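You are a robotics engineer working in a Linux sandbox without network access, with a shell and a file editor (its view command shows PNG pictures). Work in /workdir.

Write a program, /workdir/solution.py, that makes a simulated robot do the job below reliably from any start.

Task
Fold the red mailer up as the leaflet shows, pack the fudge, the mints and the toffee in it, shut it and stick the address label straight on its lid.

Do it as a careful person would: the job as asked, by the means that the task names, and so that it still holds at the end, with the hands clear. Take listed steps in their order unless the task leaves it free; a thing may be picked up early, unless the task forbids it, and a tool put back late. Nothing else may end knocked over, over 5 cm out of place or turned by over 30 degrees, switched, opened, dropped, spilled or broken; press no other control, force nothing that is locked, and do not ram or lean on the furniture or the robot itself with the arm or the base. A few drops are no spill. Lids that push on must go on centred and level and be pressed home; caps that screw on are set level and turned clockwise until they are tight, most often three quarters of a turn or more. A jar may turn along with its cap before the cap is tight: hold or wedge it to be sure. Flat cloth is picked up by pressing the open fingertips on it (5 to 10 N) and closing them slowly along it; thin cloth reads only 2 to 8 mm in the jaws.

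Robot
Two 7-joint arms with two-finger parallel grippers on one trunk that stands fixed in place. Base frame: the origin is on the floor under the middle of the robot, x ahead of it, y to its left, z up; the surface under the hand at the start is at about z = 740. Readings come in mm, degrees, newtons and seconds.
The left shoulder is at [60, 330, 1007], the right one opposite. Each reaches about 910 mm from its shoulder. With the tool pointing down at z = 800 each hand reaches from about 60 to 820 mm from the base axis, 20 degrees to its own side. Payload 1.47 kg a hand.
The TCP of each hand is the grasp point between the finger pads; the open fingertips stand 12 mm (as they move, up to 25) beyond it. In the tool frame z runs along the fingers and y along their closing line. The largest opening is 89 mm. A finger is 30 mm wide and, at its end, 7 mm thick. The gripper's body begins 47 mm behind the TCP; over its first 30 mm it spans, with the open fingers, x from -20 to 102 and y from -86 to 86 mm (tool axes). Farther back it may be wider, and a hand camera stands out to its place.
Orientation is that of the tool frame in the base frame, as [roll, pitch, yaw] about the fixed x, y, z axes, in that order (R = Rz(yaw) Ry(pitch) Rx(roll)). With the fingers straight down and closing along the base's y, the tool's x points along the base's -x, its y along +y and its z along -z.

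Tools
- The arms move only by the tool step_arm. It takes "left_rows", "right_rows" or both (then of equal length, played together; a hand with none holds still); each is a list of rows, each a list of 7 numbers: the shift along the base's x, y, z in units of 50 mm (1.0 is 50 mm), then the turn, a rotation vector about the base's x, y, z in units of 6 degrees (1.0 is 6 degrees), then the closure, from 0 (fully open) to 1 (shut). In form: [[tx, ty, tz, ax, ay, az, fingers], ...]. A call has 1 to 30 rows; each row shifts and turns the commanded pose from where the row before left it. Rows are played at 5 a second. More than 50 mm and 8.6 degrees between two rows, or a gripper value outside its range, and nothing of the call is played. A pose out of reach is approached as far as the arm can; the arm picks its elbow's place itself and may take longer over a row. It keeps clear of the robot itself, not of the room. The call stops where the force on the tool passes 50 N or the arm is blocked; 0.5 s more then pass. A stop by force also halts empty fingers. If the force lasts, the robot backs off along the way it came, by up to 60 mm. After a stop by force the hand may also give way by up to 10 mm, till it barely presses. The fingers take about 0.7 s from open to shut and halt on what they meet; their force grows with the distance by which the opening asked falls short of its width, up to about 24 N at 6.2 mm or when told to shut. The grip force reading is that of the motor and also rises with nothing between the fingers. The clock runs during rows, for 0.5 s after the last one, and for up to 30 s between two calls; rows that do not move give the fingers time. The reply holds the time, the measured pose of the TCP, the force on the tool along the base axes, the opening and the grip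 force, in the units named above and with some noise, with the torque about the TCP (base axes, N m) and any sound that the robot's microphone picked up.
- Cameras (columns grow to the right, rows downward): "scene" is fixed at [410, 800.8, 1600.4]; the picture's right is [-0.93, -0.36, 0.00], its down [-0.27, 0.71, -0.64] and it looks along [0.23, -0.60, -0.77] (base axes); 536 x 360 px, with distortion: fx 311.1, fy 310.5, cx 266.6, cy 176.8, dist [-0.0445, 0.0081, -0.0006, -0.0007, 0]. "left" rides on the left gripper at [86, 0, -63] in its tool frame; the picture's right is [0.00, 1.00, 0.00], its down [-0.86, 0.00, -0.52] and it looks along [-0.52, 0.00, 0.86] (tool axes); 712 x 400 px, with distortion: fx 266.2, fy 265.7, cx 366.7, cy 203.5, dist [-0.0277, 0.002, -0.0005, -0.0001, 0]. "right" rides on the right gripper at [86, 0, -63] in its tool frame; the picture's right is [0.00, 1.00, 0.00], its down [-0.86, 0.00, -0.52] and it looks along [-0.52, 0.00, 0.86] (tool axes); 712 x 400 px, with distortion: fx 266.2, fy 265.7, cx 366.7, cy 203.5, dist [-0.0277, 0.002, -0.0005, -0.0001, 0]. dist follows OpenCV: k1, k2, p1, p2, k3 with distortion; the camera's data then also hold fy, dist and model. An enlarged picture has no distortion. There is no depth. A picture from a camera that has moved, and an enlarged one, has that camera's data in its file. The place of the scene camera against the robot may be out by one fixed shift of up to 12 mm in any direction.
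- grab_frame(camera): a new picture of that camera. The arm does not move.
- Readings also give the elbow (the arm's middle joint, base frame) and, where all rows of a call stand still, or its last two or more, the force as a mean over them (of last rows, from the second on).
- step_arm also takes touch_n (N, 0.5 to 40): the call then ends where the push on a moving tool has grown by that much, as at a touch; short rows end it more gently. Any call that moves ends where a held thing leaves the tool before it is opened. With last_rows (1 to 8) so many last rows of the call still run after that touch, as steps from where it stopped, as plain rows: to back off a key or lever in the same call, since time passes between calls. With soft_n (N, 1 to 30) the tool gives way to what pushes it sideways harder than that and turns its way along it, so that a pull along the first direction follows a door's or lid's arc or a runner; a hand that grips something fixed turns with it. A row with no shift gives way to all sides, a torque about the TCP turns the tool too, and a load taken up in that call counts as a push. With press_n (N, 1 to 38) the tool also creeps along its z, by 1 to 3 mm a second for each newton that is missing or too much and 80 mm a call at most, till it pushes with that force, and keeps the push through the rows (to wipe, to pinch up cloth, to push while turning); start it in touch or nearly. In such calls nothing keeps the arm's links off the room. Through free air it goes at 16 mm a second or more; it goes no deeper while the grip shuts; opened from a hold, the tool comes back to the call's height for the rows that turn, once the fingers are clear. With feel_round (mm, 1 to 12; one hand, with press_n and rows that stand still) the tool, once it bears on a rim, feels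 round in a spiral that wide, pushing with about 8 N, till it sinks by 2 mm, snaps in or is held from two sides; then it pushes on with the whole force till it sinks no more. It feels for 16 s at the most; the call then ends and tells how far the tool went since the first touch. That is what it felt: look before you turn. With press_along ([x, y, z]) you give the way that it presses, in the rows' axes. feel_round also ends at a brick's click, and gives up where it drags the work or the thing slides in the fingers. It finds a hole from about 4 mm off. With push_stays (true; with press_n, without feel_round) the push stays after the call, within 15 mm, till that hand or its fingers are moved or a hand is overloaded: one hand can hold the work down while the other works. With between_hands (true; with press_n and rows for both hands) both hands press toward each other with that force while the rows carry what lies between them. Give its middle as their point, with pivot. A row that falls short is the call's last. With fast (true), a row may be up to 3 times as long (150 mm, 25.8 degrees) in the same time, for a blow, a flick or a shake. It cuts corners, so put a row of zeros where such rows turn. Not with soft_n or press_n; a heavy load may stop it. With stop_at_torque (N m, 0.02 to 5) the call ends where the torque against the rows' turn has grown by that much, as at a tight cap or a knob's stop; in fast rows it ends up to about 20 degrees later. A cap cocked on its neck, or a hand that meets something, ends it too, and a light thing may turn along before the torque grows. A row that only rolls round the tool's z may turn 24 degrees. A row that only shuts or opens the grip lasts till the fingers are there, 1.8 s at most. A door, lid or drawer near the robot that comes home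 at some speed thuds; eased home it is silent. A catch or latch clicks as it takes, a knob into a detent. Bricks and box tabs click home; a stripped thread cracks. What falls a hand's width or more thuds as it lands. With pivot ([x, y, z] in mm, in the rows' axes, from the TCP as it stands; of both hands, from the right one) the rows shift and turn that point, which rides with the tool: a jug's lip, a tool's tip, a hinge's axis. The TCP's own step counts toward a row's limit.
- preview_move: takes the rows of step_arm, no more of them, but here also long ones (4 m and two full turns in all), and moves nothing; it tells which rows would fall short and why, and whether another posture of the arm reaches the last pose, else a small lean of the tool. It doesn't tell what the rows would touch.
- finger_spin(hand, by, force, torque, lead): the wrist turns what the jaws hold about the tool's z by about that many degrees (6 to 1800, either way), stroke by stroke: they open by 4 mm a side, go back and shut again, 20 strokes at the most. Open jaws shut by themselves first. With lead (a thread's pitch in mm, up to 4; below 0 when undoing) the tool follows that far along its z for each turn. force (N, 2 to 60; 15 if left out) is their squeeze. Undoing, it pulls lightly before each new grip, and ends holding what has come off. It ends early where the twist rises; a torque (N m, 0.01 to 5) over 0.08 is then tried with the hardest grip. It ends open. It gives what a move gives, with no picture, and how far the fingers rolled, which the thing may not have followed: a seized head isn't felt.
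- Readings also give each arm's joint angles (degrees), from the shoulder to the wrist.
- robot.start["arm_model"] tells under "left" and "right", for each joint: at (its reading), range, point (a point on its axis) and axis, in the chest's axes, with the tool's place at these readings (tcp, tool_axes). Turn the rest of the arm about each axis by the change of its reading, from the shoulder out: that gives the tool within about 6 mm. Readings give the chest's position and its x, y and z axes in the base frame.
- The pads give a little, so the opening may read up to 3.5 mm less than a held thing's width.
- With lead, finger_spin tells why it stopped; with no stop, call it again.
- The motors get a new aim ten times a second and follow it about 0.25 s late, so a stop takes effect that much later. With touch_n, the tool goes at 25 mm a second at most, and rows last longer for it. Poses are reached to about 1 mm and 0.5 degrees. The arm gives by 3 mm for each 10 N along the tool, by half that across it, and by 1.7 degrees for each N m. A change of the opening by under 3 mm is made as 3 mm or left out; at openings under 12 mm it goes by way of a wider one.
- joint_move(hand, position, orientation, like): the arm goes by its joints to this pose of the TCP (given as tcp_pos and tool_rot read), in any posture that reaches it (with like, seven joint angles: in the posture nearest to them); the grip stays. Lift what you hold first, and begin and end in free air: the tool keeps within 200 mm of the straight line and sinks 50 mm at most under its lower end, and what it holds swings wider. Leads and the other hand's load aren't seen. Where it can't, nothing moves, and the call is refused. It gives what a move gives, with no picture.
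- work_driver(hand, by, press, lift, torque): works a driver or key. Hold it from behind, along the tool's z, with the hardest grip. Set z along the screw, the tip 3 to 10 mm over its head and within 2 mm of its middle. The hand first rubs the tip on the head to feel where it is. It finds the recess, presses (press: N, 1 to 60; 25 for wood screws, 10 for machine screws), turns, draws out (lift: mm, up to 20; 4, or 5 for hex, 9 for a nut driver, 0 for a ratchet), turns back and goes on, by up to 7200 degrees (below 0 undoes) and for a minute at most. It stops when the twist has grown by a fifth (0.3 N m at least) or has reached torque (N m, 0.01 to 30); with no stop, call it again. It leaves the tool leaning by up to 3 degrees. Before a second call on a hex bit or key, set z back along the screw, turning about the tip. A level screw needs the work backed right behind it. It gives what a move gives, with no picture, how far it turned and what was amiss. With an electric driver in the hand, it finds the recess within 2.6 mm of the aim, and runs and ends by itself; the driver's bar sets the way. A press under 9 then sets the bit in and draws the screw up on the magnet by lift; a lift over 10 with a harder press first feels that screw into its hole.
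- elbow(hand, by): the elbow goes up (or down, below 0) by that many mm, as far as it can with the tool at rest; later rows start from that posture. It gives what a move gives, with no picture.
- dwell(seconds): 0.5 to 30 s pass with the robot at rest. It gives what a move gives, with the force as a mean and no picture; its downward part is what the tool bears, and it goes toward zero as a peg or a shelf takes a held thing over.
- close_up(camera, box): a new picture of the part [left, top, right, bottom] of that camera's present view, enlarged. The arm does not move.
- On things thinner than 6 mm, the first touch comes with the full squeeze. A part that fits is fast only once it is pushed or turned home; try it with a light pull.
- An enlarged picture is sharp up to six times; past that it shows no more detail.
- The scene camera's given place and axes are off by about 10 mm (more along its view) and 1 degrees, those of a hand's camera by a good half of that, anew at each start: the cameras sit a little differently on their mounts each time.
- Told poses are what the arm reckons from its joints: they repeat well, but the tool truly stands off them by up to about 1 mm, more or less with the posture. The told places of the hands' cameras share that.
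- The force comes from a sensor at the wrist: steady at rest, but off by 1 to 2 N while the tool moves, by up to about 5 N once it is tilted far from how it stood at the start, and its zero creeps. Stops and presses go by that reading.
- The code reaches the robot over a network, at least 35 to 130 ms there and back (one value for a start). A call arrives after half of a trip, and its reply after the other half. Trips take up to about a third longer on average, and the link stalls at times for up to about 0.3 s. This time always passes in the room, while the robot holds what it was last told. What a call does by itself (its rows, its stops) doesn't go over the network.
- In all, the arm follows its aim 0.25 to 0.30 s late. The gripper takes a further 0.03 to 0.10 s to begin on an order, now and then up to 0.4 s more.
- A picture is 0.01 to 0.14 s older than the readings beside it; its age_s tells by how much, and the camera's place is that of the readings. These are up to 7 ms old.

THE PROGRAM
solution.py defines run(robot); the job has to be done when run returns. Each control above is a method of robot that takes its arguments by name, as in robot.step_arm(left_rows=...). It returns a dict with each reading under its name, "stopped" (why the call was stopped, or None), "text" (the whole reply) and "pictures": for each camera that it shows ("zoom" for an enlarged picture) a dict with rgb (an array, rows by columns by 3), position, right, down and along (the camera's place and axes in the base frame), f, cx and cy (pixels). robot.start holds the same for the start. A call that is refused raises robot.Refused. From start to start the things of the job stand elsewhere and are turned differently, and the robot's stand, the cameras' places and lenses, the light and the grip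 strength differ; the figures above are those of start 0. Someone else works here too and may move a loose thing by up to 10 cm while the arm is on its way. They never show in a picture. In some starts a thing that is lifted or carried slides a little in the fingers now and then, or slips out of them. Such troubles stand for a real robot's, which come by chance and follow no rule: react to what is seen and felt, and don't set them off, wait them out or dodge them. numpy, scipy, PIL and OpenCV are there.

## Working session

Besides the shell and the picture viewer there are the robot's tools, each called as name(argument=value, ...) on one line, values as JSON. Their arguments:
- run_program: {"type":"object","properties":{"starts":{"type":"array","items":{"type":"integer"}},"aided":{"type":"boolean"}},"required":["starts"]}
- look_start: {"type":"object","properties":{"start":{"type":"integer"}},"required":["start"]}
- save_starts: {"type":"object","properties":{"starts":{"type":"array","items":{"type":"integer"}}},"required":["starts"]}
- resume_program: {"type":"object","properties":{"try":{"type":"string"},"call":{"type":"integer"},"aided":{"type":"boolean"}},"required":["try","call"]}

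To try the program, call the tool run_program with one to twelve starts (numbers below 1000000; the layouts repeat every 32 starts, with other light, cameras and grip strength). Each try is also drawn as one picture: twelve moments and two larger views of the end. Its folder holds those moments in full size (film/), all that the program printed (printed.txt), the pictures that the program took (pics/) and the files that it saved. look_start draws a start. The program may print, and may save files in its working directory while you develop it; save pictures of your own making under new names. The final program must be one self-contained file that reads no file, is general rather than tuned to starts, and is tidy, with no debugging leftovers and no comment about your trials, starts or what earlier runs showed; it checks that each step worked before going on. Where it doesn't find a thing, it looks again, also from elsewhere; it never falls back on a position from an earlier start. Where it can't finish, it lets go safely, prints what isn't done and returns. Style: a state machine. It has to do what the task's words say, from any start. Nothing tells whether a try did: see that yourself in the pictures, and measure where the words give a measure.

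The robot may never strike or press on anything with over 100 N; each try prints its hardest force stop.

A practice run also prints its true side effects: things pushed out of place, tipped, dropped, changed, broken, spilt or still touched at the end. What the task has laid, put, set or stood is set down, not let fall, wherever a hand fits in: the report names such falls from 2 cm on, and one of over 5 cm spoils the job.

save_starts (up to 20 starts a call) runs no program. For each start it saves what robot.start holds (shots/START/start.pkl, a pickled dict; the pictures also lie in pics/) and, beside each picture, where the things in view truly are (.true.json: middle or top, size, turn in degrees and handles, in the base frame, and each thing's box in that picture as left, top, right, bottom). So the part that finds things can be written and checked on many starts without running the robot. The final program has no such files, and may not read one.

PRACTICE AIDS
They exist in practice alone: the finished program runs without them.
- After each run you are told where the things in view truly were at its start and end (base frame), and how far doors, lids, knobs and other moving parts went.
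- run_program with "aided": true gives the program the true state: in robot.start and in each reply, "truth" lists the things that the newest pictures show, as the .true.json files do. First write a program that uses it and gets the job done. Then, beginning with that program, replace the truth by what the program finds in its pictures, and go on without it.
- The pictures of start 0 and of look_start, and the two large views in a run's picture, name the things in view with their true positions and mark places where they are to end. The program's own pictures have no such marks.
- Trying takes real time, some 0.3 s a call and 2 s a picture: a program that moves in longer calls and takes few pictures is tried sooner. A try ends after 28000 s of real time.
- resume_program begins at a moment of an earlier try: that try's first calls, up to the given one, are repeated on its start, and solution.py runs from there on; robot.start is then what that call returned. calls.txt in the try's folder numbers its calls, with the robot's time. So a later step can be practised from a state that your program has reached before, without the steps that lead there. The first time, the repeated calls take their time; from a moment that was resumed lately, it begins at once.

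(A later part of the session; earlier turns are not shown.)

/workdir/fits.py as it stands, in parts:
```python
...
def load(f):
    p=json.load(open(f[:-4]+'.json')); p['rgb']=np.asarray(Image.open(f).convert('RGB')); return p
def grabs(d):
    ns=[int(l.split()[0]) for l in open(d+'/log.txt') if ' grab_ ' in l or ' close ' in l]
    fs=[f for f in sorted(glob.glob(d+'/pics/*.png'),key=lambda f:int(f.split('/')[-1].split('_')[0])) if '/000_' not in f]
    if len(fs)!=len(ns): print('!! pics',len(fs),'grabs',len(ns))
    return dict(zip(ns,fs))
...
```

run_program(starts=[112,49,86,88,50,54], aided=true)

```text
start 112: the program ran to its end; ended at 885 s after 406 calls; force stops 1, the hardest at 50 N; side effects: none; picture: runs/067_start112/film.png
truly, at the start (base frame, mm): red mailer middle [419.0, -148.0, 741.0], turned -72.0 degrees; fudge middle [394.0, 202.0, 749.0], turned -99.0 degrees; red mailer inside top [423.0, -147.0, 743.0], turned -72.0 degrees; mints middle [502.0, 236.0, 749.0], turned 74.0 degrees; toffee middle [326.0, -427.0, 749.0], turned 114.0 degrees; address label middle [422.0, -437.0, 810.0], turned -85.0 degrees; red mailer left back ear middle [463.0, -2.0, 741.0], turned to 0.0 degrees (shut 90.0, open 0.0); red mailer left lid wing middle [552.0, 13.0, 741.0], turned to 0.0 degrees (shut 90.0, open 0.0); red mailer left wall top middle [369.0, 9.0, 741.0], turned to 0.0 degrees (shut 90.0, open 0.0); red mailer left outer wall middle [379.0, -22.0, 741.0], turned to -0.0 degrees (shut 90.0, open 0.0); red mailer left inner wall middle [359.0, 39.0, 741.0], turned to 0.0 degrees (shut 90.0, open 0.0); label stand middle [431.0, -436.0, 775.0], turned -85.0 degrees; red mailer back wall middle [503.0, -122.0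, 741.0], turned to -0.0 degrees (shut 90.0, open 0.0); red mailer right inner wall middle [479.0, -336.0, 741.0], turned to 0.0 degrees (shut 90.0, open 0.0); red mailer lid middle [585.0, -95.0, 741.0], turned to -0.0 degrees (shut 90.0, open 0.0); red mailer right wall top middle [469.0, -306.0, 741.0], turned to 0.0 degrees (shut 90.0, open 0.0)
truly, at the end (base frame, mm): address label middle [421.0, 1.0, 799.0], turned -92.0 degrees; red mailer left wall top middle [428.0, 123.0, 800.0], turned to 86.1 degrees (shut 90.0, open 0.0); red mailer left outer wall middle [429.0, 127.0, 771.0], turned to 89.5 degrees (shut 90.0, open 0.0); red mailer left lid wing middle [428.0, 115.0, 776.0], turned to 90.0 degrees (shut 90.0, open 0.0); red mailer right wall top middle [420.0, -77.0, 799.0], turned to 91.2 degrees (shut 90.0, open 0.0); red mailer left inner wall middle [428.0, 119.0, 771.0], turned to 93.1 degrees (shut 90.0, open 0.0); label stand middle [431.0, -436.0, 775.0], turned -85.0 degrees; red mailer right outer wall middle [420.0, -80.0, 771.0], turned to 89.5 degrees (shut 90.0, open 0.0); red mailer right lid wing middle [421.0, -69.0, 776.0], turned to 90.1 degrees (shut 90.0, open 0.0); red mailer right inner wall middle [420.0, -73.0, 771.0], turned to 88.1 degrees (shut 90.0, open 0.0); red mailer lid middle [425.0, 23.0, 797.0], turned to 91.5 degrees (shut 90.0, open 0.0); red mailer front wall middle [365.0, 26.0, 770.0], turned to 89.3 degrees (shut 90.0, open 0.0); red mailer back wall middle [483.0, 21.0, 771.0], turned to 90.8 degrees (shut 90.0, open 0.0); mailer leaflet middle [735.0, 240.0, 873.0], turned -80.0 degrees
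truly, parts that move: red mailer left back ear turns from 90 (shut) to 0 (open) degrees: 0 at the start, -37.8 to 167.7 on the way, 89.5 at the end; red mailer left lid wing turns from 90 (shut) to 0 (open) degrees: 0 at the start, 0 to 172 on the way, 90 at the end; red mailer left wall top turns from 90 (shut) to 0 (open) degrees: 0 at the start, -0.5 to 87.2 on the way, 86.1 at the end; red mailer left outer wall turns from 90 (shut) to 0 (open) degrees: -0 at the start, -0.1 to 90.4 on the way, 89.5 at the end; red mailer left inner wall turns from 90 (shut) to 0 (open) degrees: 0 at the start, 0 to 110.7 on the way, 93.1 at the end; red mailer back wall turns from 90 (shut) to 0 (open) degrees: -0 at the start, -0.6 to 152.3 on the way, 90.8 at the end; red mailer right inner wall turns from 90 (shut) to 0 (open) degrees: 0 at the start, 0 to 99.7 on the way, 88.1 at the end; red mailer lid turns from 90 (shut) to 0 (open) degrees: -0 at the start, -0.3 to 91.5 on the way, 91.5 at the end
0 0s survey
11 18s clear_table
22 46s clear_table
33 65s clear_table
33 65s place_blank
place_blank: an arm was stopped: stopped in row 12 (right hand): the force on the tool passed its limit at 50 N (the readings are from after the stop); the commanded pose is now the measured one
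     met[69] (418,-149,-73) err(19,-55,6)
42 83s recover
     met[63] (398,-95,-79) err(-1,-1,-0)
47 88s clear_table
47 88s place_blank
     met[67, 70, 75, 75] (352,-1,-90) err(-1,-0,-1)
79 130s lift_lid
     met[83] (349,-1,-88) err(-1,-0,-0) back=43/44
95 175s crease_back
     met[87] (341,-2,-91) err(-0,0,-1) back=85/86 Lbe=-19/-17 Rbe=-17/-17
114 224s crease_front
     met[86] (339,-4,-89) err(-1,0,-1) front=85/85 Lfe=-37/-36 Rfe=-36/-36
133 276s fold_ears
     met[78, 77] (432,21,-90) err(-1,-0,-0) Rfe=89/90 Rbe=90/86
159 342s fold_ears
     met[78] (432,21,-90) err(-0,-0,-0) Lfe=90/90 Lbe=90/87
182 402s fold_side
     met[66] (433,21,-91) err(1,1,-1) Louter=90/90 Ltop=86/87 Linner=94/93
215 476s fold_side
     met[75] (432,19,-91) err(-1,-1,-0) Router=90/90 Rtop=86/92 Rinner=94/88
243 540s pack
     met[73] (433,20,-91) err(-0,-0,-0)
262 578s pack
273 595s pack
     met[71] (433,20,-91) err(-1,-1,-0)
297 642s pack
     met[72] (433,20,-91) err(-1,-1,-0)
316 678s fold_wing
     met[71] (436,20,-92) err(-1,-0,-1) Rwing=89/90
332 719s fold_wing
     met[71] (437,21,-92) err(-1,-1,-0) Lwing=91/90
348 760s shut_lid
     met[91] (426,22,-93) err(-1,-0,0) front=91/89 back=90/91 lid=89/91 flap=73/88
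368 811s stick_label
     met[96] (426,22,-93) err(2,-1,-1)
402 878s check_label
     met[94] (424,22,-93) err(-0,-1,-1)
The mailer is packed, shut and labelled.
end 406 884.8

start 49: the program ran to its end; ended at 929 s after 412 calls; force stops 0; side effects: none; picture: runs/067_start49/film.png
truly, at the start (base frame, mm): red mailer middle [414.0, 116.0, 741.0], turned -118.0 degrees; fudge middle [415.0, 533.0, 749.0], turned -53.0 degrees; red mailer inside top [418.0, 114.0, 743.0], turned -118.0 degrees; mints middle [584.0, 361.0, 749.0], turned -72.0 degrees; toffee middle [428.0, -277.0, 749.0], turned -135.0 degrees; address label middle [550.0, -248.0, 810.0], turned -80.0 degrees; red mailer right back ear middle [432.0, -36.0, 741.0], turned to 0.0 degrees (shut 90.0, open 0.0); red mailer right lid wing middle [517.0, -67.0, 741.0], turned to 0.0 degrees (shut 90.0, open 0.0); red mailer right wall top middle [337.0, -30.0, 741.0], turned to 0.0 degrees (shut 90.0, open 0.0); red mailer right inner wall middle [322.0, -58.0, 741.0], turned to 0.0 degrees (shut 90.0, open 0.0); red mailer right outer wall middle [352.0, -2.0, 741.0], turned to -0.0 degrees (shut 90.0, open 0.0); red mailer left inner wall middle [506.0, 290.0, 741.0], turned to 0.0 degrees (shut 90.0, open 0.0); red mailer left wall top middle [491.0, 261.0, 741.0], turned to 0.0 degrees (shut 90.0, open 0.0); label stand middle [559.0, -246.0, 775.0], turned -80.0 degrees; red mailer left front ear middle [396.0, 268.0, 741.0], turned to -0.0 degrees (shut 90.0, open 0.0); red mailer left outer wall middle [476.0, 233.0, 741.0], turned to -0.0 degrees (shut 90.0, open 0.0)
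truly, at the end (base frame, mm): address label middle [436.0, 67.0, 799.0], turned -88.0 degrees; red mailer left wall top middle [430.0, 188.0, 800.0], turned to 86.8 degrees (shut 90.0, open 0.0); red mailer left lid wing middle [431.0, 178.0, 776.0], turned to 94.1 degrees (shut 90.0, open 0.0); red mailer left outer wall middle [430.0, 191.0, 771.0], turned to 89.5 degrees (shut 90.0, open 0.0); red mailer left inner wall middle [430.0, 184.0, 771.0], turned to 92.4 degrees (shut 90.0, open 0.0); red mailer lid middle [433.0, 88.0, 797.0], turned to 91.5 degrees (shut 90.0, open 0.0); label stand middle [559.0, -246.0, 775.0], turned -80.0 degrees; red mailer front wall middle [373.0, 86.0, 770.0], turned to 89.4 degrees (shut 90.0, open 0.0); red mailer tuck flap middle [376.0, 86.0, 769.0], turned to 88.0 degrees (shut 90.0, open 0.0); red mailer back wall middle [491.0, 89.0, 771.0], turned to 90.8 degrees (shut 90.0, open 0.0); red mailer right wall top middle [435.0, -12.0, 799.0], turned to 91.7 degrees (shut 90.0, open 0.0); red mailer right outer wall middle [435.0, -16.0, 771.0], turned to 89.5 degrees (shut 90.0, open 0.0); red mailer right lid wing middle [435.0, -4.0, 776.0], turned to 90.0 degrees (shut 90.0, open 0.0); red mailer right inner wall middle [435.0, -9.0, 771.0], turned to 87.6 degrees (shut 90.0, open 0.0)
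truly, parts that move: red mailer right back ear turns from 90 (shut) to 0 (open) degrees: 0 at the start, -39 to 171.6 on the way, 89.5 at the end; red mailer right lid wing turns from 90 (shut) to 0 (open) degrees: 0 at the start, 0 to 172 on the way, 90 at the end; red mailer right wall top turns from 90 (shut) to 0 (open) degrees: 0 at the start, -0.6 to 94.7 on the way, 91.7 at the end; red mailer right inner wall turns from 90 (shut) to 0 (open) degrees: 0 at the start, 0 to 105.9 on the way, 87.6 at the end; red mailer right outer wall turns from 90 (shut) to 0 (open) degrees: -0 at the start, -0.1 to 90.5 on the way, 89.5 at the end; red mailer left inner wall turns from 90 (shut) to 0 (open) degrees: 0 at the start, 0 to 110.4 on the way, 92.4 at the end; red mailer left wall top turns from 90 (shut) to 0 (open) degrees: 0 at the start, 0 to 88.4 on the way, 86.8 at the end; red mailer left front ear turns from 90 (shut) to 0 (open) degrees: -0 at the start, -76.4 to 172 on the way, 89.5 at the end
0 0s survey
9 10s clear_table
20 36s clear_table
20 36s place_blank
     met[97, 100, 99, 99] (355,1,-91) err(-0,-1,1)
52 84s lift_lid
     met[93] (354,1,-93) err(1,-0,0) back=43/44
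68 129s crease_back
     met[98] (345,2,-90) err(0,-1,1) back=86/86 Lbe=-18/-18 Rbe=-19/-18
85 173s crease_front
     met[95] (344,1,-87) err(1,-0,0) front=85/85 Lfe=-36/-36 Rfe=-37/-36
104 223s fold_ears
     met[82, 95] (436,90,-90) err(1,-1,0) Rfe=90/90 Rbe=89/89
130 292s fold_ears
     met[95] (437,90,-90) err(1,-1,0) Lfe=90/91 Lbe=90/87
155 360s fold_side
     met[88] (436,90,-89) err(0,-1,1) Louter=90/90 Ltop=86/87 Linner=94/92
196 449s fold_side
     met[93] (437,90,-89) err(1,-0,0) Router=90/90 Rtop=86/92 Rinner=94/87
224 514s pack
     met[93] (437,90,-89) err(-0,0,0)
241 552s pack
252 568s pack
pack: the toffee slipped out
262 585s recover
     met[93] (437,90,-89) err(0,0,0)
266 592s pack
     met[95] (437,90,-89) err(0,-1,0)
290 639s pack
     met[93] (437,90,-89) err(0,-1,0)
307 674s fold_wing
     met[88] (440,90,-89) err(1,-0,0) Rwing=75/90
323 715s fold_wing
     met[82] (442,90,-88) err(-0,0,1) Lwing=67/90
341 762s fold_wing
     met[89] (446,90,-88) err(-0,-0,0) Lwing=97/94
357 804s shut_lid
     met[96] (440,89,-88) err(1,-1,0) front=90/89 lid=88/91 flap=88/88
377 856s stick_label
     met[98] (439,89,-88) err(7,1,1)
408 921s check_label
     met[97] (433,87,-88) err(1,-1,1)
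The mailer is packed, shut and labelled.
end 412 928.7

start 86: the program ran to its end; ended at 941 s after 427 calls; force stops 0; side effects: none; picture: runs/067_start86/film.png
truly, at the start (base frame, mm): red mailer middle [420.0, -77.0, 741.0], turned -100.0 degrees; fudge middle [493.0, 241.0, 749.0], turned -95.0 degrees; red mailer inside top [424.0, -78.0, 743.0], turned -100.0 degrees; mints middle [580.0, 128.0, 749.0], turned 26.0 degrees; toffee middle [427.0, -437.0, 749.0], turned 97.0 degrees; address label middle [512.0, -435.0, 810.0], turned -88.0 degrees; red mailer right inner wall middle [386.0, -271.0, 741.0], turned to 0.0 degrees (shut 90.0, open 0.0); red mailer left front ear middle [357.0, 62.0, 741.0], turned to -0.0 degrees (shut 90.0, open 0.0); red mailer right wall top middle [392.0, -240.0, 741.0], turned to 0.0 degrees (shut 90.0, open 0.0); red mailer left outer wall middle [443.0, 53.0, 741.0], turned to -0.0 degrees (shut 90.0, open 0.0); red mailer right outer wall middle [397.0, -208.0, 741.0], turned to -0.0 degrees (shut 90.0, open 0.0); red mailer left wall top middle [449.0, 85.0, 741.0], turned to 0.0 degrees (shut 90.0, open 0.0); red mailer left inner wall middle [455.0, 116.0, 741.0], turned to 0.0 degrees (shut 90.0, open 0.0); red mailer right front ear middle [313.0, -186.0, 741.0], turned to -0.0 degrees (shut 90.0, open 0.0); red mailer front wall middle [334.0, -62.0, 741.0], turned to 0.0 degrees (shut 90.0, open 0.0); red mailer right back ear middle [484.0, -217.0, 741.0], turned to 0.0 degrees (shut 90.0, open 0.0)
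truly, at the end (base frame, mm): address label middle [411.0, -21.0, 799.0], turned -94.0 degrees; red mailer left wall top middle [414.0, 100.0, 800.0], turned to 88.7 degrees (shut 90.0, open 0.0); red mailer right wall top middle [402.0, -100.0, 799.0], turned to 91.7 degrees (shut 90.0, open 0.0); red mailer left outer wall middle [415.0, 104.0, 771.0], turned to 89.5 degrees (shut 90.0, open 0.0); red mailer right outer wall middle [402.0, -103.0, 771.0], turned to 89.5 degrees (shut 90.0, open 0.0); red mailer left lid wing middle [414.0, 92.0, 776.0], turned to 89.8 degrees (shut 90.0, open 0.0); red mailer right lid wing middle [403.0, -92.0, 776.0], turned to 90.2 degrees (shut 90.0, open 0.0); red mailer left inner wall middle [414.0, 96.0, 771.0], turned to 90.6 degrees (shut 90.0, open 0.0); red mailer right inner wall middle [403.0, -96.0, 771.0], turned to 87.6 degrees (shut 90.0, open 0.0); label stand middle [521.0, -435.0, 775.0], turned -88.0 degrees; red mailer lid middle [409.0, 0.0, 797.0], turned to 91.5 degrees (shut 90.0, open 0.0); red mailer front wall middle [349.0, 4.0, 770.0], turned to 89.4 degrees (shut 90.0, open 0.0); red mailer tuck flap middle [352.0, 4.0, 769.0], turned to 88.0 degrees (shut 90.0, open 0.0); red mailer back wall middle [467.0, -3.0, 771.0], turned to 90.8 degrees (shut 90.0, open 0.0)
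truly, parts that move: red mailer right inner wall turns from 90 (shut) to 0 (open) degrees: 0 at the start, 0 to 98.4 on the way, 87.6 at the end; red mailer left front ear turns from 90 (shut) to 0 (open) degrees: -0 at the start, -77.5 to 172 on the way, 89.5 at the end; red mailer right wall top turns from 90 (shut) to 0 (open) degrees: 0 at the start, -0.5 to 94.5 on the way, 91.7 at the end; red mailer left outer wall turns from 90 (shut) to 0 (open) degrees: -0 at the start, -0 to 90.4 on the way, 89.5 at the end; red mailer right outer wall turns from 90 (shut) to 0 (open) degrees: -0 at the start, -0.1 to 90.5 on the way, 89.5 at the end; red mailer left wall top turns from 90 (shut) to 0 (open) degrees: 0 at the start, 0 to 89.4 on the way, 88.7 at the end; red mailer left inner wall turns from 90 (shut) to 0 (open) degrees: 0 at the start, 0 to 105.1 on the way, 90.6 at the end; red mailer right front ear turns from 90 (shut) to 0 (open) degrees: -0 at the start, -77.5 to 172 on the way, 89.5 at the end
0 0s survey
9 10s clear_table
20 36s clear_table
31 54s clear_table
31 54s place_blank
     met[97, 98, 99, 98] (353,-1,-91) err(-0,0,-0)
61 95s lift_lid
     met[87] (349,-2,-93) err(0,-0,0) back=43/44
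75 137s crease_back
     met[94] (342,-1,-91) err(0,0,-1) back=85/86 Lbe=-18/-17 Rbe=-17/-17
94 188s crease_front
     met[92] (338,-2,-88) err(-0,0,-1) front=85/85 Lfe=-38/-37 Rfe=-37/-37
113 238s fold_ears
     met[81, 93] (411,1,-90) err(0,-0,-0) Rfe=89/90 Rbe=90/87
139 305s fold_ears
     met[88] (413,1,-91) err(1,-0,0) Lfe=90/91 Lbe=90/86
162 366s fold_side
     met[88] (417,-1,-92) err(2,0,-1) Louter=90/90 Ltop=86/89 Linner=94/90
195 440s fold_side
     met[74] (417,0,-92) err(-0,1,0) front=90/90 Router=90/90 Rtop=86/92 Rinner=94/87
224 506s pack
pack: the fudge isn't in the mailer
238 535s recover
     met[88] (418,-1,-92) err(1,-0,0)
244 547s pack
     met[87] (418,-1,-92) err(1,0,0)
253 569s pack
264 586s pack
pack: the toffee slipped out
274 604s recover
     met[87] (418,-1,-92) err(1,0,0)
280 615s pack
pack: the toffee isn't in the mailer
294 644s recover
     met[88] (418,-1,-92) err(1,0,0)
300 655s pack
     met[88] (419,-1,-92) err(0,-0,0)
321 694s pack
     met[87] (420,-1,-92) err(1,-0,0)
340 734s fold_wing
     met[83] (421,-1,-92) err(-0,0,-0) Rwing=106/90
356 775s fold_wing
     met[76] (420,-0,-93) err(0,-0,-1) Lwing=75/90
372 816s shut_lid
     met[96] (412,-0,-94) err(-0,-0,-1) back=90/91 lid=90/91 flap=76/88
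392 870s stick_label
     met[97] (412,-0,-94) err(4,-0,-1)
423 934s check_label
     met[96] (408,-0,-94) err(0,-0,-1)
The mailer is packed, shut and labelled.
end 427 940.9

start 88: the program ran to its end; ended at 850 s after 373 calls; force stops 0; side effects: none; picture: runs/067_start88/film.png
truly, at the start (base frame, mm): red mailer middle [588.0, 4.0, 741.0], turned -87.0 degrees; fudge middle [600.0, 342.0, 749.0], turned 98.0 degrees; red mailer inside top [592.0, 4.0, 743.0], turned -87.0 degrees; mints middle [815.0, 241.0, 749.0], turned 176.0 degrees; toffee middle [565.0, -327.0, 749.0], turned 50.0 degrees; address label middle [692.0, -392.0, 810.0], turned -90.0 degrees; label stand middle [701.0, -392.0, 775.0], turned -90.0 degrees; red mailer right inner wall middle [599.0, -193.0, 741.0], turned to 0.0 degrees (shut 90.0, open 0.0); red mailer right wall top middle [597.0, -161.0, 741.0], turned to 0.0 degrees (shut 90.0, open 0.0); red mailer right outer wall middle [595.0, -129.0, 741.0], turned to -0.0 degrees (shut 90.0, open 0.0); red mailer right front ear middle [508.0, -127.0, 741.0], turned to -0.0 degrees (shut 90.0, open 0.0); red mailer left front ear middle [495.0, 125.0, 741.0], turned to -0.0 degrees (shut 90.0, open 0.0); red mailer right back ear middle [682.0, -118.0, 741.0], turned to 0.0 degrees (shut 90.0, open 0.0); red mailer left wall top middle [580.0, 168.0, 741.0], turned to 0.0 degrees (shut 90.0, open 0.0); red mailer left inner wall middle [578.0, 200.0, 741.0], turned to 0.0 degrees (shut 90.0, open 0.0); red mailer left outer wall middle [582.0, 136.0, 741.0], turned to -0.0 degrees (shut 90.0, open 0.0)
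truly, at the end (base frame, mm): address label middle [553.0, -9.0, 799.0], turned -89.0 degrees; red mailer left wall top middle [549.0, 111.0, 799.0], turned to 91.0 degrees (shut 90.0, open 0.0); red mailer right wall top middle [554.0, -89.0, 800.0], turned to 88.6 degrees (shut 90.0, open 0.0); red mailer left outer wall middle [548.0, 114.0, 771.0], turned to 89.5 degrees (shut 90.0, open 0.0); red mailer left lid wing middle [549.0, 103.0, 776.0], turned to 90.1 degrees (shut 90.0, open 0.0); red mailer left inner wall middle [549.0, 107.0, 771.0], turned to 88.3 degrees (shut 90.0, open 0.0); red mailer right outer wall middle [554.0, -93.0, 771.0], turned to 89.5 degrees (shut 90.0, open 0.0); red mailer right lid wing middle [554.0, -81.0, 776.0], turned to 90.0 degrees (shut 90.0, open 0.0); red mailer right inner wall middle [554.0, -85.0, 771.0], turned to 90.7 degrees (shut 90.0, open 0.0); red mailer lid middle [552.0, 11.0, 797.0], turned to 91.5 degrees (shut 90.0, open 0.0); red mailer front wall middle [492.0, 9.0, 770.0], turned to 89.3 degrees (shut 90.0, open 0.0); label stand middle [701.0, -392.0, 775.0], turned -90.0 degrees
truly, parts that move: red mailer right inner wall turns from 90 (shut) to 0 (open) degrees: 0 at the start, 0 to 107.9 on the way, 90.7 at the end; red mailer right wall top turns from 90 (shut) to 0 (open) degrees: 0 at the start, 0 to 93.8 on the way, 88.6 at the end; red mailer right outer wall turns from 90 (shut) to 0 (open) degrees: -0 at the start, -0 to 90.5 on the way, 89.5 at the end; red mailer right front ear turns from 90 (shut) to 0 (open) degrees: -0 at the start, -73.4 to 172 on the way, 89.5 at the end; red mailer left front ear turns from 90 (shut) to 0 (open) degrees: -0 at the start, -73.4 to 172 on the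 way, 89.5 at the end; red mailer right back ear turns from 90 (shut) to 0 (open) degrees: 0 at the start, -43.4 to 170.5 on the way, 89.5 at the end; red mailer left wall top turns from 90 (shut) to 0 (open) degrees: 0 at the start, -0.6 to 91.3 on the way, 91 at the end; red mailer left inner wall turns from 90 (shut) to 0 (open) degrees: 0 at the start, 0 to 101 on the way, 88.3 at the end
0 0s survey
9 10s clear_table
20 34s clear_table
20 34s place_blank
     met[99, 99, 99] (551,-1,-89) err(1,-1,-0)
41 62s lift_lid
     met[92] (551,-1,-90) err(0,-0,1) back=44/44
55 104s crease_back
     met[97] (544,-2,-93) err(1,-1,-0) back=88/88 Lbe=-22/-22 Rbe=-23/-22
71 144s crease_front
     met[96] (534,-2,-89) err(0,-1,1) front=84/84 Lfe=-35/-34 Rfe=-34/-34
90 197s fold_ears
     met[82, 96] (561,10,-90) err(1,-1,0) Rfe=90/90 Rbe=90/88
116 266s fold_ears
     met[94] (561,10,-89) err(0,-1,1) Lfe=90/90 Lbe=90/88
139 330s fold_side
     met[89] (562,10,-89) err(0,-0,-0) front=89/90 Louter=90/90 Ltop=86/91 Linner=94/88
167 396s fold_side
     met[91] (563,10,-89) err(0,-0,0) Router=90/90 Rtop=86/89 Rinner=94/90
197 465s pack
     met[94] (563,9,-89) err(0,-1,0)
214 503s pack
225 520s pack
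236 535s pack
     met[93] (563,10,-89) err(0,-0,0)
258 578s pack
269 598s pack
     met[93] (563,9,-89) err(0,-1,0)
288 637s fold_wing
     met[92] (565,10,-89) err(0,-0,0) Rwing=76/90
304 681s fold_wing
     met[91] (567,9,-88) err(0,-1,1) Lwing=89/90
320 724s shut_lid
     met[84] (556,9,-88) err(1,-1,-0) lid=89/91 flap=74/88
340 778s stick_label
     met[98] (555,9,-89) err(4,-2,-1)
369 842s check_label
     met[96] (552,10,-88) err(1,-1,-0)
The mailer is packed, shut and labelled.
end 373 849.6

start 50: the program ran to its end; ended at 850 s after 368 calls; force stops 0; side effects: none; picture: runs/067_start50/film.png
truly, at the start (base frame, mm): red mailer middle [520.0, 41.0, 741.0], turned -116.0 degrees; fudge middle [670.0, 250.0, 749.0], turned -27.0 degrees; red mailer inside top [523.0, 39.0, 743.0], turned -116.0 degrees; mints middle [476.0, 449.0, 749.0], turned 121.0 degrees; toffee middle [629.0, -434.0, 749.0], turned -47.0 degrees; address label middle [695.0, -230.0, 810.0], turned -74.0 degrees; red mailer left front ear middle [496.0, 192.0, 741.0], turned to -0.0 degrees (shut 90.0, open 0.0); red mailer right inner wall middle [435.0, -136.0, 741.0], turned to 0.0 degrees (shut 90.0, open 0.0); red mailer right wall top middle [448.0, -108.0, 741.0], turned to 0.0 degrees (shut 90.0, open 0.0); red mailer left wall top middle [591.0, 190.0, 741.0], turned to 0.0 degrees (shut 90.0, open 0.0); red mailer right back ear middle [543.0, -110.0, 741.0], turned to 0.0 degrees (shut 90.0, open 0.0); red mailer left outer wall middle [577.0, 161.0, 741.0], turned to -0.0 degrees (shut 90.0, open 0.0); red mailer left inner wall middle [605.0, 218.0, 741.0], turned to 0.0 degrees (shut 90.0, open 0.0); red mailer right outer wall middle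 [462.0, -78.0, 741.0], turned to -0.0 degrees (shut 90.0, open 0.0); red mailer front wall middle [441.0, 79.0, 741.0], turned to 0.0 degrees (shut 90.0, open 0.0); red mailer right lid wing middle [629.0, -137.0, 741.0], turned to 0.0 degrees (shut 90.0, open 0.0)
truly, at the end (base frame, mm): address label middle [452.0, -62.0, 799.0], turned -90.0 degrees; red mailer right wall top middle [451.0, -139.0, 799.0], turned to 91.0 degrees (shut 90.0, open 0.0); red mailer right outer wall middle [451.0, -142.0, 771.0], turned to 89.5 degrees (shut 90.0, open 0.0); red mailer right lid wing middle [451.0, -131.0, 776.0], turned to 90.1 degrees (shut 90.0, open 0.0); red mailer right inner wall middle [451.0, -135.0, 771.0], turned to 88.3 degrees (shut 90.0, open 0.0); red mailer left wall top middle [451.0, 61.0, 800.0], turned to 88.2 degrees (shut 90.0, open 0.0); red mailer lid middle [452.0, -39.0, 797.0], turned to 91.5 degrees (shut 90.0, open 0.0); red mailer left outer wall middle [451.0, 65.0, 771.0], turned to 89.5 degrees (shut 90.0, open 0.0); red mailer left lid wing middle [452.0, 53.0, 776.0], turned to 90.3 degrees (shut 90.0, open 0.0); red mailer left inner wall middle [451.0, 58.0, 771.0], turned to 91.1 degrees (shut 90.0, open 0.0); red mailer front wall middle [392.0, -39.0, 770.0], turned to 89.3 degrees (shut 90.0, open 0.0); red mailer tuck flap middle [395.0, -39.0, 769.0], turned to 88.0 degrees (shut 90.0, open 0.0); red mailer back wall middle [510.0, -39.0, 771.0], turned to 90.8 degrees (shut 90.0, open 0.0); label stand middle [704.0, -227.0, 775.0], turned -74.0 degrees
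truly, parts that move: red mailer left front ear turns from 90 (shut) to 0 (open) degrees: -0 at the start, -75.4 to 172 on the way, 89.5 at the end; red mailer right inner wall turns from 90 (shut) to 0 (open) degrees: 0 at the start, 0 to 100.5 on the way, 88.3 at the end; red mailer right wall top turns from 90 (shut) to 0 (open) degrees: 0 at the start, -0.5 to 96.4 on the way, 91 at the end; red mailer left wall top turns from 90 (shut) to 0 (open) degrees: 0 at the start, 0 to 89.8 on the way, 88.2 at the end; red mailer right back ear turns from 90 (shut) to 0 (open) degrees: 0 at the start, -40.2 to 168.9 on the way, 89.5 at the end; red mailer left outer wall turns from 90 (shut) to 0 (open) degrees: -0 at the start, -0 to 90.4 on the way, 89.5 at the end; red mailer left inner wall turns from 90 (shut) to 0 (open) degrees: 0 at the start, 0 to 110.3 on the way, 91.1 at the end; red mailer right outer wall turns from 90 (shut) to 0 (open) degrees: -0 at the start, -0.1 to 90.4 on the way, 89.5 at the end
0 0s survey
9 10s clear_table
20 35s clear_table
20 35s place_blank
     met[91, 94, 95, 94] (454,1,-92) err(-0,1,1)
52 81s lift_lid
     met[87] (450,1,-93) err(-0,1,0) back=43/43
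66 122s crease_back
     met[95] (445,1,-92) err(-1,0,0) back=86/86 Lbe=-18/-19 Rbe=-19/-19
85 174s crease_front
     met[96] (444,-0,-89) err(-1,1,0) front=86/85 Lfe=-35/-36 Rfe=-36/-36
106 232s fold_ears
     met[84, 93] (462,-41,-90) err(-1,-0,0) Rfe=90/90 Rbe=91/91
132 298s fold_ears
     met[94] (463,-40,-90) err(-0,1,0) Lfe=90/91 Lbe=91/87
155 361s fold_side
     met[90] (465,-42,-90) err(-1,-1,-0) Louter=90/90 Ltop=86/89 Linner=94/91
195 451s fold_side
     met[87] (467,-40,-90) err(1,1,-0) Router=90/90 Rtop=86/91 Rinner=94/88
224 518s pack
     met[92] (466,-41,-90) err(-0,-0,-0)
242 557s pack
     met[92] (466,-41,-90) err(-0,-0,-0)
266 604s pack
     met[90] (466,-42,-90) err(-0,-1,0)
283 641s fold_wing
     met[89] (466,-42,-90) err(-0,-1,0) Rwing=92/90
299 683s fold_wing
     met[87] (466,-41,-90) err(-0,-0,-0) Lwing=98/90
315 725s shut_lid
     met[89] (455,-40,-90) err(-1,-2,-0) front=91/89 back=91/91 lid=90/91 flap=74/88
335 780s stick_label
     met[97] (455,-41,-90) err(4,-2,-0)
364 843s check_label
     met[89] (450,-40,-90) err(-1,-1,-0)
The mailer is packed, shut and labelled.
end 368 849.7

start 54: the program ran to its end; ended at 1374 s after 639 calls; force stops 1, the hardest at 50 N; side effects: none; picture: runs/067_start54/film.png
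truly, at the start (base frame, mm): red mailer middle [420.0, -78.0, 741.0], turned -100.0 degrees; fudge middle [493.0, 241.0, 749.0], turned -95.0 degrees; red mailer inside top [424.0, -78.0, 743.0], turned -100.0 degrees; mints middle [580.0, 128.0, 749.0], turned 26.0 degrees; toffee middle [427.0, -437.0, 749.0], turned 97.0 degrees; address label middle [512.0, -435.0, 810.0], turned -88.0 degrees; label stand middle [521.0, -435.0, 775.0], turned -88.0 degrees; red mailer left outer wall middle [443.0, 53.0, 741.0], turned to -0.0 degrees (shut 90.0, open 0.0); red mailer left wall top middle [449.0, 85.0, 741.0], turned to 0.0 degrees (shut 90.0, open 0.0); red mailer left back ear middle [528.0, 31.0, 741.0], turned to 0.0 degrees (shut 90.0, open 0.0); red mailer left inner wall middle [455.0, 116.0, 741.0], turned to 0.0 degrees (shut 90.0, open 0.0); red mailer right inner wall middle [386.0, -271.0, 741.0], turned to 0.0 degrees (shut 90.0, open 0.0); red mailer left front ear middle [357.0, 62.0, 741.0], turned to -0.0 degrees (shut 90.0, open 0.0); red mailer right wall top middle [391.0, -240.0, 741.0], turned to 0.0 degrees (shut 90.0, open 0.0); red mailer right back ear middle [484.0, -217.0, 741.0], turned to 0.0 degrees (shut 90.0, open 0.0); red mailer right outer wall middle [397.0, -208.0, 741.0], turned to -0.0 degrees (shut 90.0, open 0.0)
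truly, at the end (base frame, mm): red mailer middle [417.0, 1.0, 741.0], turned -90.0 degrees; fudge middle [418.0, 38.0, 752.0], turned 180.0 degrees; red mailer inside top [421.0, 1.0, 743.0], turned -90.0 degrees; mints middle [636.0, 227.0, 749.0], turned 25.0 degrees; toffee middle [423.0, -438.0, 749.0], turned 97.0 degrees; address label middle [474.0, -407.0, 780.0], turned -90.0 degrees; red mailer left lid wing middle [478.0, 114.0, 858.0], turned to 0.0 degrees (shut 90.0, open 0.0); red mailer right lid wing middle [476.0, -112.0, 858.0], turned to 0.0 degrees (shut 90.0, open 0.0); red mailer tuck flap middle [478.0, 1.0, 940.0], turned to 0.1 degrees (shut 90.0, open 0.0); red mailer left wall top middle [418.0, 101.0, 800.0], turned to 88.6 degrees (shut 90.0, open 0.0); red mailer right wall top middle [417.0, -99.0, 800.0], turned to 90.4 degrees (shut 90.0, open 0.0); red mailer left outer wall middle [418.0, 105.0, 771.0], turned to 89.5 degrees (shut 90.0, open 0.0); red mailer right outer wall middle [417.0, -102.0, 771.0], turned to 89.5 degrees (shut 90.0, open 0.0); red mailer left front ear middle [385.0, 101.0, 769.0], turned to 89.5 degrees (shut 90.0, open 0.0); red mailer left inner wall middle [418.0, 98.0, 771.0], turned to 90.7 degrees (shut 90.0, open 0.0); red mailer right front ear middle [384.0, -99.0, 769.0], turned to 89.5 degrees (shut 90.0, open 0.0)
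truly, parts that move: red mailer left outer wall turns from 90 (shut) to 0 (open) degrees: -0 at the start, -0 to 90.4 on the way, 89.5 at the end; red mailer left wall top turns from 90 (shut) to 0 (open) degrees: 0 at the start, 0 to 95.2 on the way, 88.6 at the end; red mailer left back ear turns from 90 (shut) to 0 (open) degrees: 0 at the start, -54.1 to 172 on the way, 89.5 at the end; red mailer left inner wall turns from 90 (shut) to 0 (open) degrees: 0 at the start, 0 to 109.7 on the way, 90.7 at the end; red mailer right inner wall turns from 90 (shut) to 0 (open) degrees: 0 at the start, 0 to 110.1 on the way, 88.9 at the end; red mailer left front ear turns from 90 (shut) to 0 (open) degrees: -0 at the start, -74.7 to 172 on the way, 89.5 at the end; red mailer right wall top turns from 90 (shut) to 0 (open) degrees: 0 at the start, -0.5 to 96.1 on the way, 90.4 at the end; red mailer right back ear turns from 90 (shut) to 0 (open) degrees: 0 at the start, -54.1 to 169.3 on the way, 89.5 at the end
0 0s survey
11 16s clear_table
22 41s clear_table
33 58s clear_table
33 58s place_blank
     met[98, 99, 100, 99] (354,-1,-91) err(-0,-0,-0)
65 102s lift_lid
     met[90] (353,-2,-92) err(0,-0,-0) back=44/44
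81 147s crease_back
     met[83] (349,-2,-91) err(1,0,-1) back=90/90 Lbe=-32/-30 Rbe=-29/-30
97 186s crease_front
     met[79] (345,-3,-87) err(0,0,-0) front=84/85 Lfe=-36/-35 Rfe=-35/-35
116 238s fold_ears
     met[80, 85] (413,1,-90) err(0,-1,0) Rfe=90/90 Rbe=90/87
142 304s fold_ears
     met[81] (413,1,-90) err(1,-1,-0) Lfe=90/90 Lbe=89/90
165 365s fold_side
     met[80] (416,1,-90) err(2,-1,-0) Louter=90/90 Ltop=86/89 Linner=94/91
200 441s fold_side
     met[76] (418,1,-90) err(1,-0,-0) front=89/90 Router=90/90 Rtop=86/90 Rinner=94/89
235 518s pack
     met[77] (418,0,-90) err(1,-1,-0)
254 558s pack
pack: a thing isn't to be found
352 774s recover
     met[77] (418,0,-91) err(1,-1,-1)
355 780s pack
pack: a thing isn't to be found
457 1001s recover
     met[78] (418,0,-90) err(1,-1,-0)
460 1006s pack
pack: a thing isn't to be found
556 1211s recover
     met[77] (418,0,-90) err(1,-1,-0)
559 1216s pack
pack: the fingers don't get round the toffee
565 1229s recover
     met[79] (418,0,-90) err(1,-1,-0)
571 1239s pack
pack: the fingers don't get round the toffee
577 1252s recover
     met[76] (418,0,-91) err(1,-1,-1)
581 1258s pack
pack: the fingers don't get round the toffee
585 1268s recover
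     met[80] (418,0,-90) err(1,-1,-0)
591 1278s pack
pack: the fingers don't get round the toffee
597 1291s recover
     met[79] (418,0,-90) err(1,-1,-0)
601 1297s pack
pack: the fingers don't get round the toffee
605 1307s recover
     met[78] (418,0,-90) err(1,-1,-0)
611 1317s pack
pack: an arm was stopped: stopped in row 4 (right hand): the force on the tool passed its limit at 50 N (the readings are from after the stop); the commanded pose is now the measured one
616 1328s recover
     met[76] (418,0,-91) err(1,-1,-1)
620 1335s pack
pack: the fingers don't get round the toffee
624 1345s recover
     met[79] (418,0,-90) err(1,-1,-0)
628 1352s pack
pack: the fingers don't get round the toffee
632 1362s recover
     met[77] (418,0,-90) err(1,-1,-0)
Not done: pack the sweets, fold the wings, shut the lid, stick on the label
end 639 1374.0
```

```bash
cd /workdir && sed -n '254,290p;556,566p' runs/067_start54/log.txt | cut -c1-200; echo; sed -n '34,43p' runs/067_start112/log.txt | cut -c1-260; ls runs/067_start54/pics | head -80 | tr '\n' ' '
```

```text
254 558s grab_ check:1362 watch:1169 look:1157 view:1150 right
255 562s step_ pack:1676 slide_aside:1295 hover:1193 bring:327 |r [439.  13. 109.] F[ 0.  0. -1.] g89.0
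256 562s grab_ pack:1676 slide_aside:1295 hover:1194 view:1150 right
257 564s step_ pack:1676 slide_aside:1295 hover:1196 look_round:1161 look:1156 bring:323 |l [-259.  -29.  320.] F[-0.  0.  1.] g89.0
258 570s joint pack:1676 slide_aside:1295 hover:1196 look_round:1161 look:1156 bring:324 repose:334 |l [-259.  -30.  321.] F[-1.  1.  1.] g89.0
259 572s step_ pack:1676 slide_aside:1295 hover:1196 look_round:1161 look:1156 bring:323 |r [260. -26. 321.] F[ 0. -0. -1.] g89.0
260 578s joint pack:1676 slide_aside:1295 hover:1196 look_round:1161 look:1156 bring:324 repose:334 |r [261. -26. 320.] F[ 0. -0. -1.] g89.0
261 580s step_ pack:1676 slide_aside:1295 hover:1196 look_round:1161 look:1156 bring:327 |l [-229.  -40.  339.] F[-0.  0.  1.] g89.0 |r [231. -36. 340.] F[-0. -0. -1.] g89.0
262 580s grab_ pack:1676 slide_aside:1295 hover:1196 look_round:1161 look:1157 view:1150 left
263 580s grab_ pack:1676 slide_aside:1295 hover:1196 look_round:1161 look:1157 view:1150 right
264 584s step_ pack:1676 slide_aside:1295 hover:1196 look_round:1161 look:1156 bring:327 |l [-230.   31.  320.] F[-1.  1.  1.] g89.0 |r [230.  34. 320.] F[ 0. -0. -1.] g89.0
265 584s grab_ pack:1676 slide_aside:1295 hover:1196 look_round:1161 look:1157 view:1150 left
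266 584s grab_ pack:1676 slide_aside:1295 hover:1196 look_round:1161 look:1157 view:1150 right
267 587s step_ pack:1676 slide_aside:1295 hover:1196 look_round:1161 look:1156 bring:327 |l [-201.  101.  300.] F[-1.  1.  1.] g89.0 |r [200. 103. 300.] F[ 0.  0. -1.] g89.0
268 587s grab_ pack:1676 slide_aside:1295 hover:1196 look_round:1161 look:1157 view:1150 left
269 587s grab_ pack:1676 slide_aside:1295 hover:1196 look_round:1161 look:1157 view:1150 right
270 589s step_ pack:1676 slide_aside:1295 hover:1196 look_round:1161 look:1156 bring:323 |r [261. -26. 320.] F[ 0. -0. -1.] g89.0
271 593s joint pack:1676 slide_aside:1295 hover:1196 look_round:1161 look:1156 bring:324 repose:334 |r [261. -26. 320.] F[ 0.  0. -1.] g89.0
272 599s step_ pack:1676 slide_aside:1295 hover:1196 look_round:1161 look:1156 bring:327 |l [-330.  179.  330.] F[-0.  0.  0.] g89.0 |r [328. 184. 330.] F[ 0. -0. -1.] g89.0
273 599s grab_ pack:1676 slide_aside:1295 hover:1196 look_round:1161 look:1157 view:1150 left
274 599s grab_ pack:1676 slide_aside:1295 hover:1196 look_round:1161 look:1157 view:1150 right
275 601s step_ pack:1676 slide_aside:1295 hover:1196 look_round:1161 look:1156 bring:323 |r [262. -26. 320.] F[ 1.  0. -1.] g89.0
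276 606s joint pack:1676 slide_aside:1295 hover:1196 look_round:1161 look:1156 bring:324 repose:334 |r [261. -26. 320.] F[ 0.  0. -1.] g89.0
277 612s step_ pack:1676 slide_aside:1295 hover:1196 look_round:1161 look:1156 bring:327 |l [-380.    9.  340.] F[-1.  0.  1.] g89.0 |r [381.  16. 340.] F[ 0.  0. -1.] g89.0
278 612s grab_ pack:1676 slide_aside:1295 hover:1196 look_round:1161 look:1157 view:1150 left
279 612s grab_ pack:1676 slide_aside:1295 hover:1196 look_round:1161 look:1157 view:1150 right
280 618s step_ pack:1676 slide_aside:1295 hover:1193 bring:327 |r [438.  13. 109.] F[-0.  0. -1.] g89.0
281 618s grab_ pack:1676 slide_aside:1295 hover:1194 view:1150 right
282 621s step_ pack:1676 slide_aside:1295 hover:1196 look_round:1161 look:1156 bring:323 |r [260. -27. 320.] F[ 0.  0. -1.] g89.0
283 627s joint pack:1676 slide_aside:1295 hover:1196 look_round:1161 look:1156 bring:324 repose:334 |r [261. -26. 320.] F[ 0.  0. -1.] g89.0
284 633s step_ pack:1676 slide_aside:1295 hover:1196 look_round:1161 look:1156 bring:327 |l [-228.  -40.  341.] F[-0.  0.  1.] g89.0 |r [231. -36. 340.] F[ 0. -0. -1.] g89.0
285 633s grab_ pack:1676 slide_aside:1295 hover:1196 look_round:1161 look:1157 view:1150 left
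286 633s grab_ pack:1676 slide_aside:1295 hover:1196 look_round:1161 look:1157 view:1150 right
287 637s step_ pack:1676 slide_aside:1295 hover:1196 look_round:1161 look:1156 bring:327 |l [-230.   31.  320.] F[-0.  1.  1.] g89.0 |r [232.  34. 320.] F[ 0. -0. -1.] g89.0
288 637s grab_ pack:1676 slide_aside:1295 hover:1196 look_round:1161 look:1157 view:1150 left
289 637s grab_ pack:1676 slide_aside:1295 hover:1196 look_round:1161 look:1157 view:1150 right
290 640s step_ pack:1676 slide_aside:1295 hover:1196 look_round:1161 look:1156 bring:327 |l [-200.  101.  300.] F[-0.  1.  1.] g89.0 |r [200. 102. 301.] F[ 0. -0. -1.] g89.0
556 1211s grab_ pack:1676 slide_aside:1295 hover:1196 look_round:1161 look:1157 view:1150 right
557 1216s step_ check:1362 watch:1169 look:1156 bring:327 |l [-190.   -1.  210.] F[-1.  1. -0.] g89.0 |r [190.   2. 211.] F[-0. -1. -1.] g89.0
558 1216s grab_ check:1362 watch:1169 look:1157 view:1150 left
559 1216s grab_ check:1362 watch:1169 look:1157 view:1150 right
560 1219s step_ pack:1671 hover:1193 bring:323 |r [260. -26. 320.] F[ 0. -1. -1.] g89.0
561 1223s joint pack:1671 hover:1193 bring:324 repose:334 |r [261. -26. 320.] F[-0. -1. -1.] g89.0
562 1226s step_ pack:1671 hover:1193 bring:327 |r [437.  13. 120.] F[ 0. -1. -1.] g70.1
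563 1226s grab_ pack:1671 hover:1194 view:1150 right
564 1227s step_ pack:1680 pick:1609 |r [439.  13.  30.] F[ 0. -1. -1.] g70.1
565 1229s step_ pack:1680 pick:1610 |r [439.  13.  16.] F[ 0. -2. -1.] g70.1 q[ 81 -60 -93 143 -82 70 -54]
566 1230s step_ recover:1366 retreat:1316 |r [427.  11.  85.] F[-0. -1. -1.] g70.1

34 70s step_ place_blank:1420 watch:1169 look:1156 bring:327 |l [-193.   58.  210.] F[ 1.  0. -0.] g88.7 |r [169. -56. 210.] F[-0.  1. -0.] g88.7
35 70s grab_ place_blank:1420 watch:1169 look:1157 view:1150 left
36 70s grab_ place_blank:1420 watch:1169 look:1157 view:1150 right
37 72s step_ place_blank:1432 bring:323 |l [-398.   95.  320.] F[0. 1. 0.] g88.7
38 74s joint place_blank:1432 bring:324 repose:334 |l [-398.   95.  320.] F[0. 1. 0.] g88.7
39 78s step_ place_blank:1432 bring:327 |l [-91. -12.  10.] F[ 0.  0. -0.] g0.0 |r [ 90. -11.  10.] F[-0.  0. -0.] g0.0
40 79s step_ place_blank:1433 drag:1242 |l [-91. -12.   6.] F[ 0.  0. -0.] g0.0 q[ 57 22 -6 127 12 24 148] |r [ 90. -12.   5.] F[-0.  0.  1.] g0.0 q[ 67 15 -54 144 38 34 53]
41 80s step_ place_blank:1433 drag:1244 |l [-90. -12.   6.] F[-3. -1.  7.] g0.0 |r [ 90. -12.   5.] F[-1. -2.  7.] g0.0
42 83s step_ place_blank:1433 drag:1249 |l [-172.   -8.    6.] F[-0. -0.  1.] g0.0 q[ 49 12 -2 142 16 19 130] |r [  3. -37.   5.] F[-0. -0.  3.] g0.0 q[ 83  7 -55 151 32 25 80] NOTE stopped in row 12 (right hand): the force on the tool passed its limit at 50 N
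43 85s step_ recover:1366 retreat:1316 |l [-182.   -7.   75.] F[0. 0. 0.] g0.0
000_left.json 000_left.png 000_right.json 000_right.png 000_scene.json 000_scene.png 002_left.json 002_left.png 003_right.json 003_right.png 008_left.json 008_left.png 009_right.json 009_right.png 012_left.json 012_left.png 013_right.json 013_right.png 016_left.json 016_left.png 027_left.json 027_left.png 029_left.json 029_left.png 041_left.json 041_left.png 043_left.json 043_left.png 044_right.json 044_right.png 057_left.json 057_left.png 058_right.json 058_right.png 068_left.json 068_left.png 069_right.json 069_right.png 079_left.json 079_left.png 080_right.json 080_right.png 100_left.json 100_left.png 101_right.json 101_right.png 121_left.json 121_left.png 122_right.json 122_right.png 143_left.json 143_left.png 144_right.json 144_right.png 151_right.json 151_right.png 173_left.json 173_left.png 174_right.json 174_right.png 200_left.json 200_left.png 201_right.json 201_right.png 234_left.json 234_left.png 238_left.json 238_left.png 239_right.json 239_right.png 272_right.json 272_right.png 276_left.json 276_left.png 277_right.json 277_right.png 282_left.json 282_left.png 292_left.json 292_left.png 
```

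```bash
cd /workdir && cat > g.py <<'EOF'
"""g.py RUNdir cols scale calls... -> pics/m.png (by log call numbers)"""
import sys
exec(open('fits.py').read())
d=glob.glob('runs/'+sys.argv[1])[0]; G=grabs(d); cols=int(sys.argv[2]); sc=float(sys.argv[3])
ims=[cv2.resize(load(G[int(n)])['rgb'],None,fx=sc,fy=sc,interpolation=cv2.INTER_AREA if sc<1 else cv2.INTER_CUBIC) for n in sys.argv[4:]]
while len(ims)%cols: ims.append(np.zeros_like(ims[0]))
Image.fromarray(np.vstack([np.hstack(ims[i:i+cols]) for i in range(0,len(ims),cols)])).save('pics/m.png')
EOF
python3 g.py 067_start54 2 1 256 263 279 563
```

```text
(no output)
```

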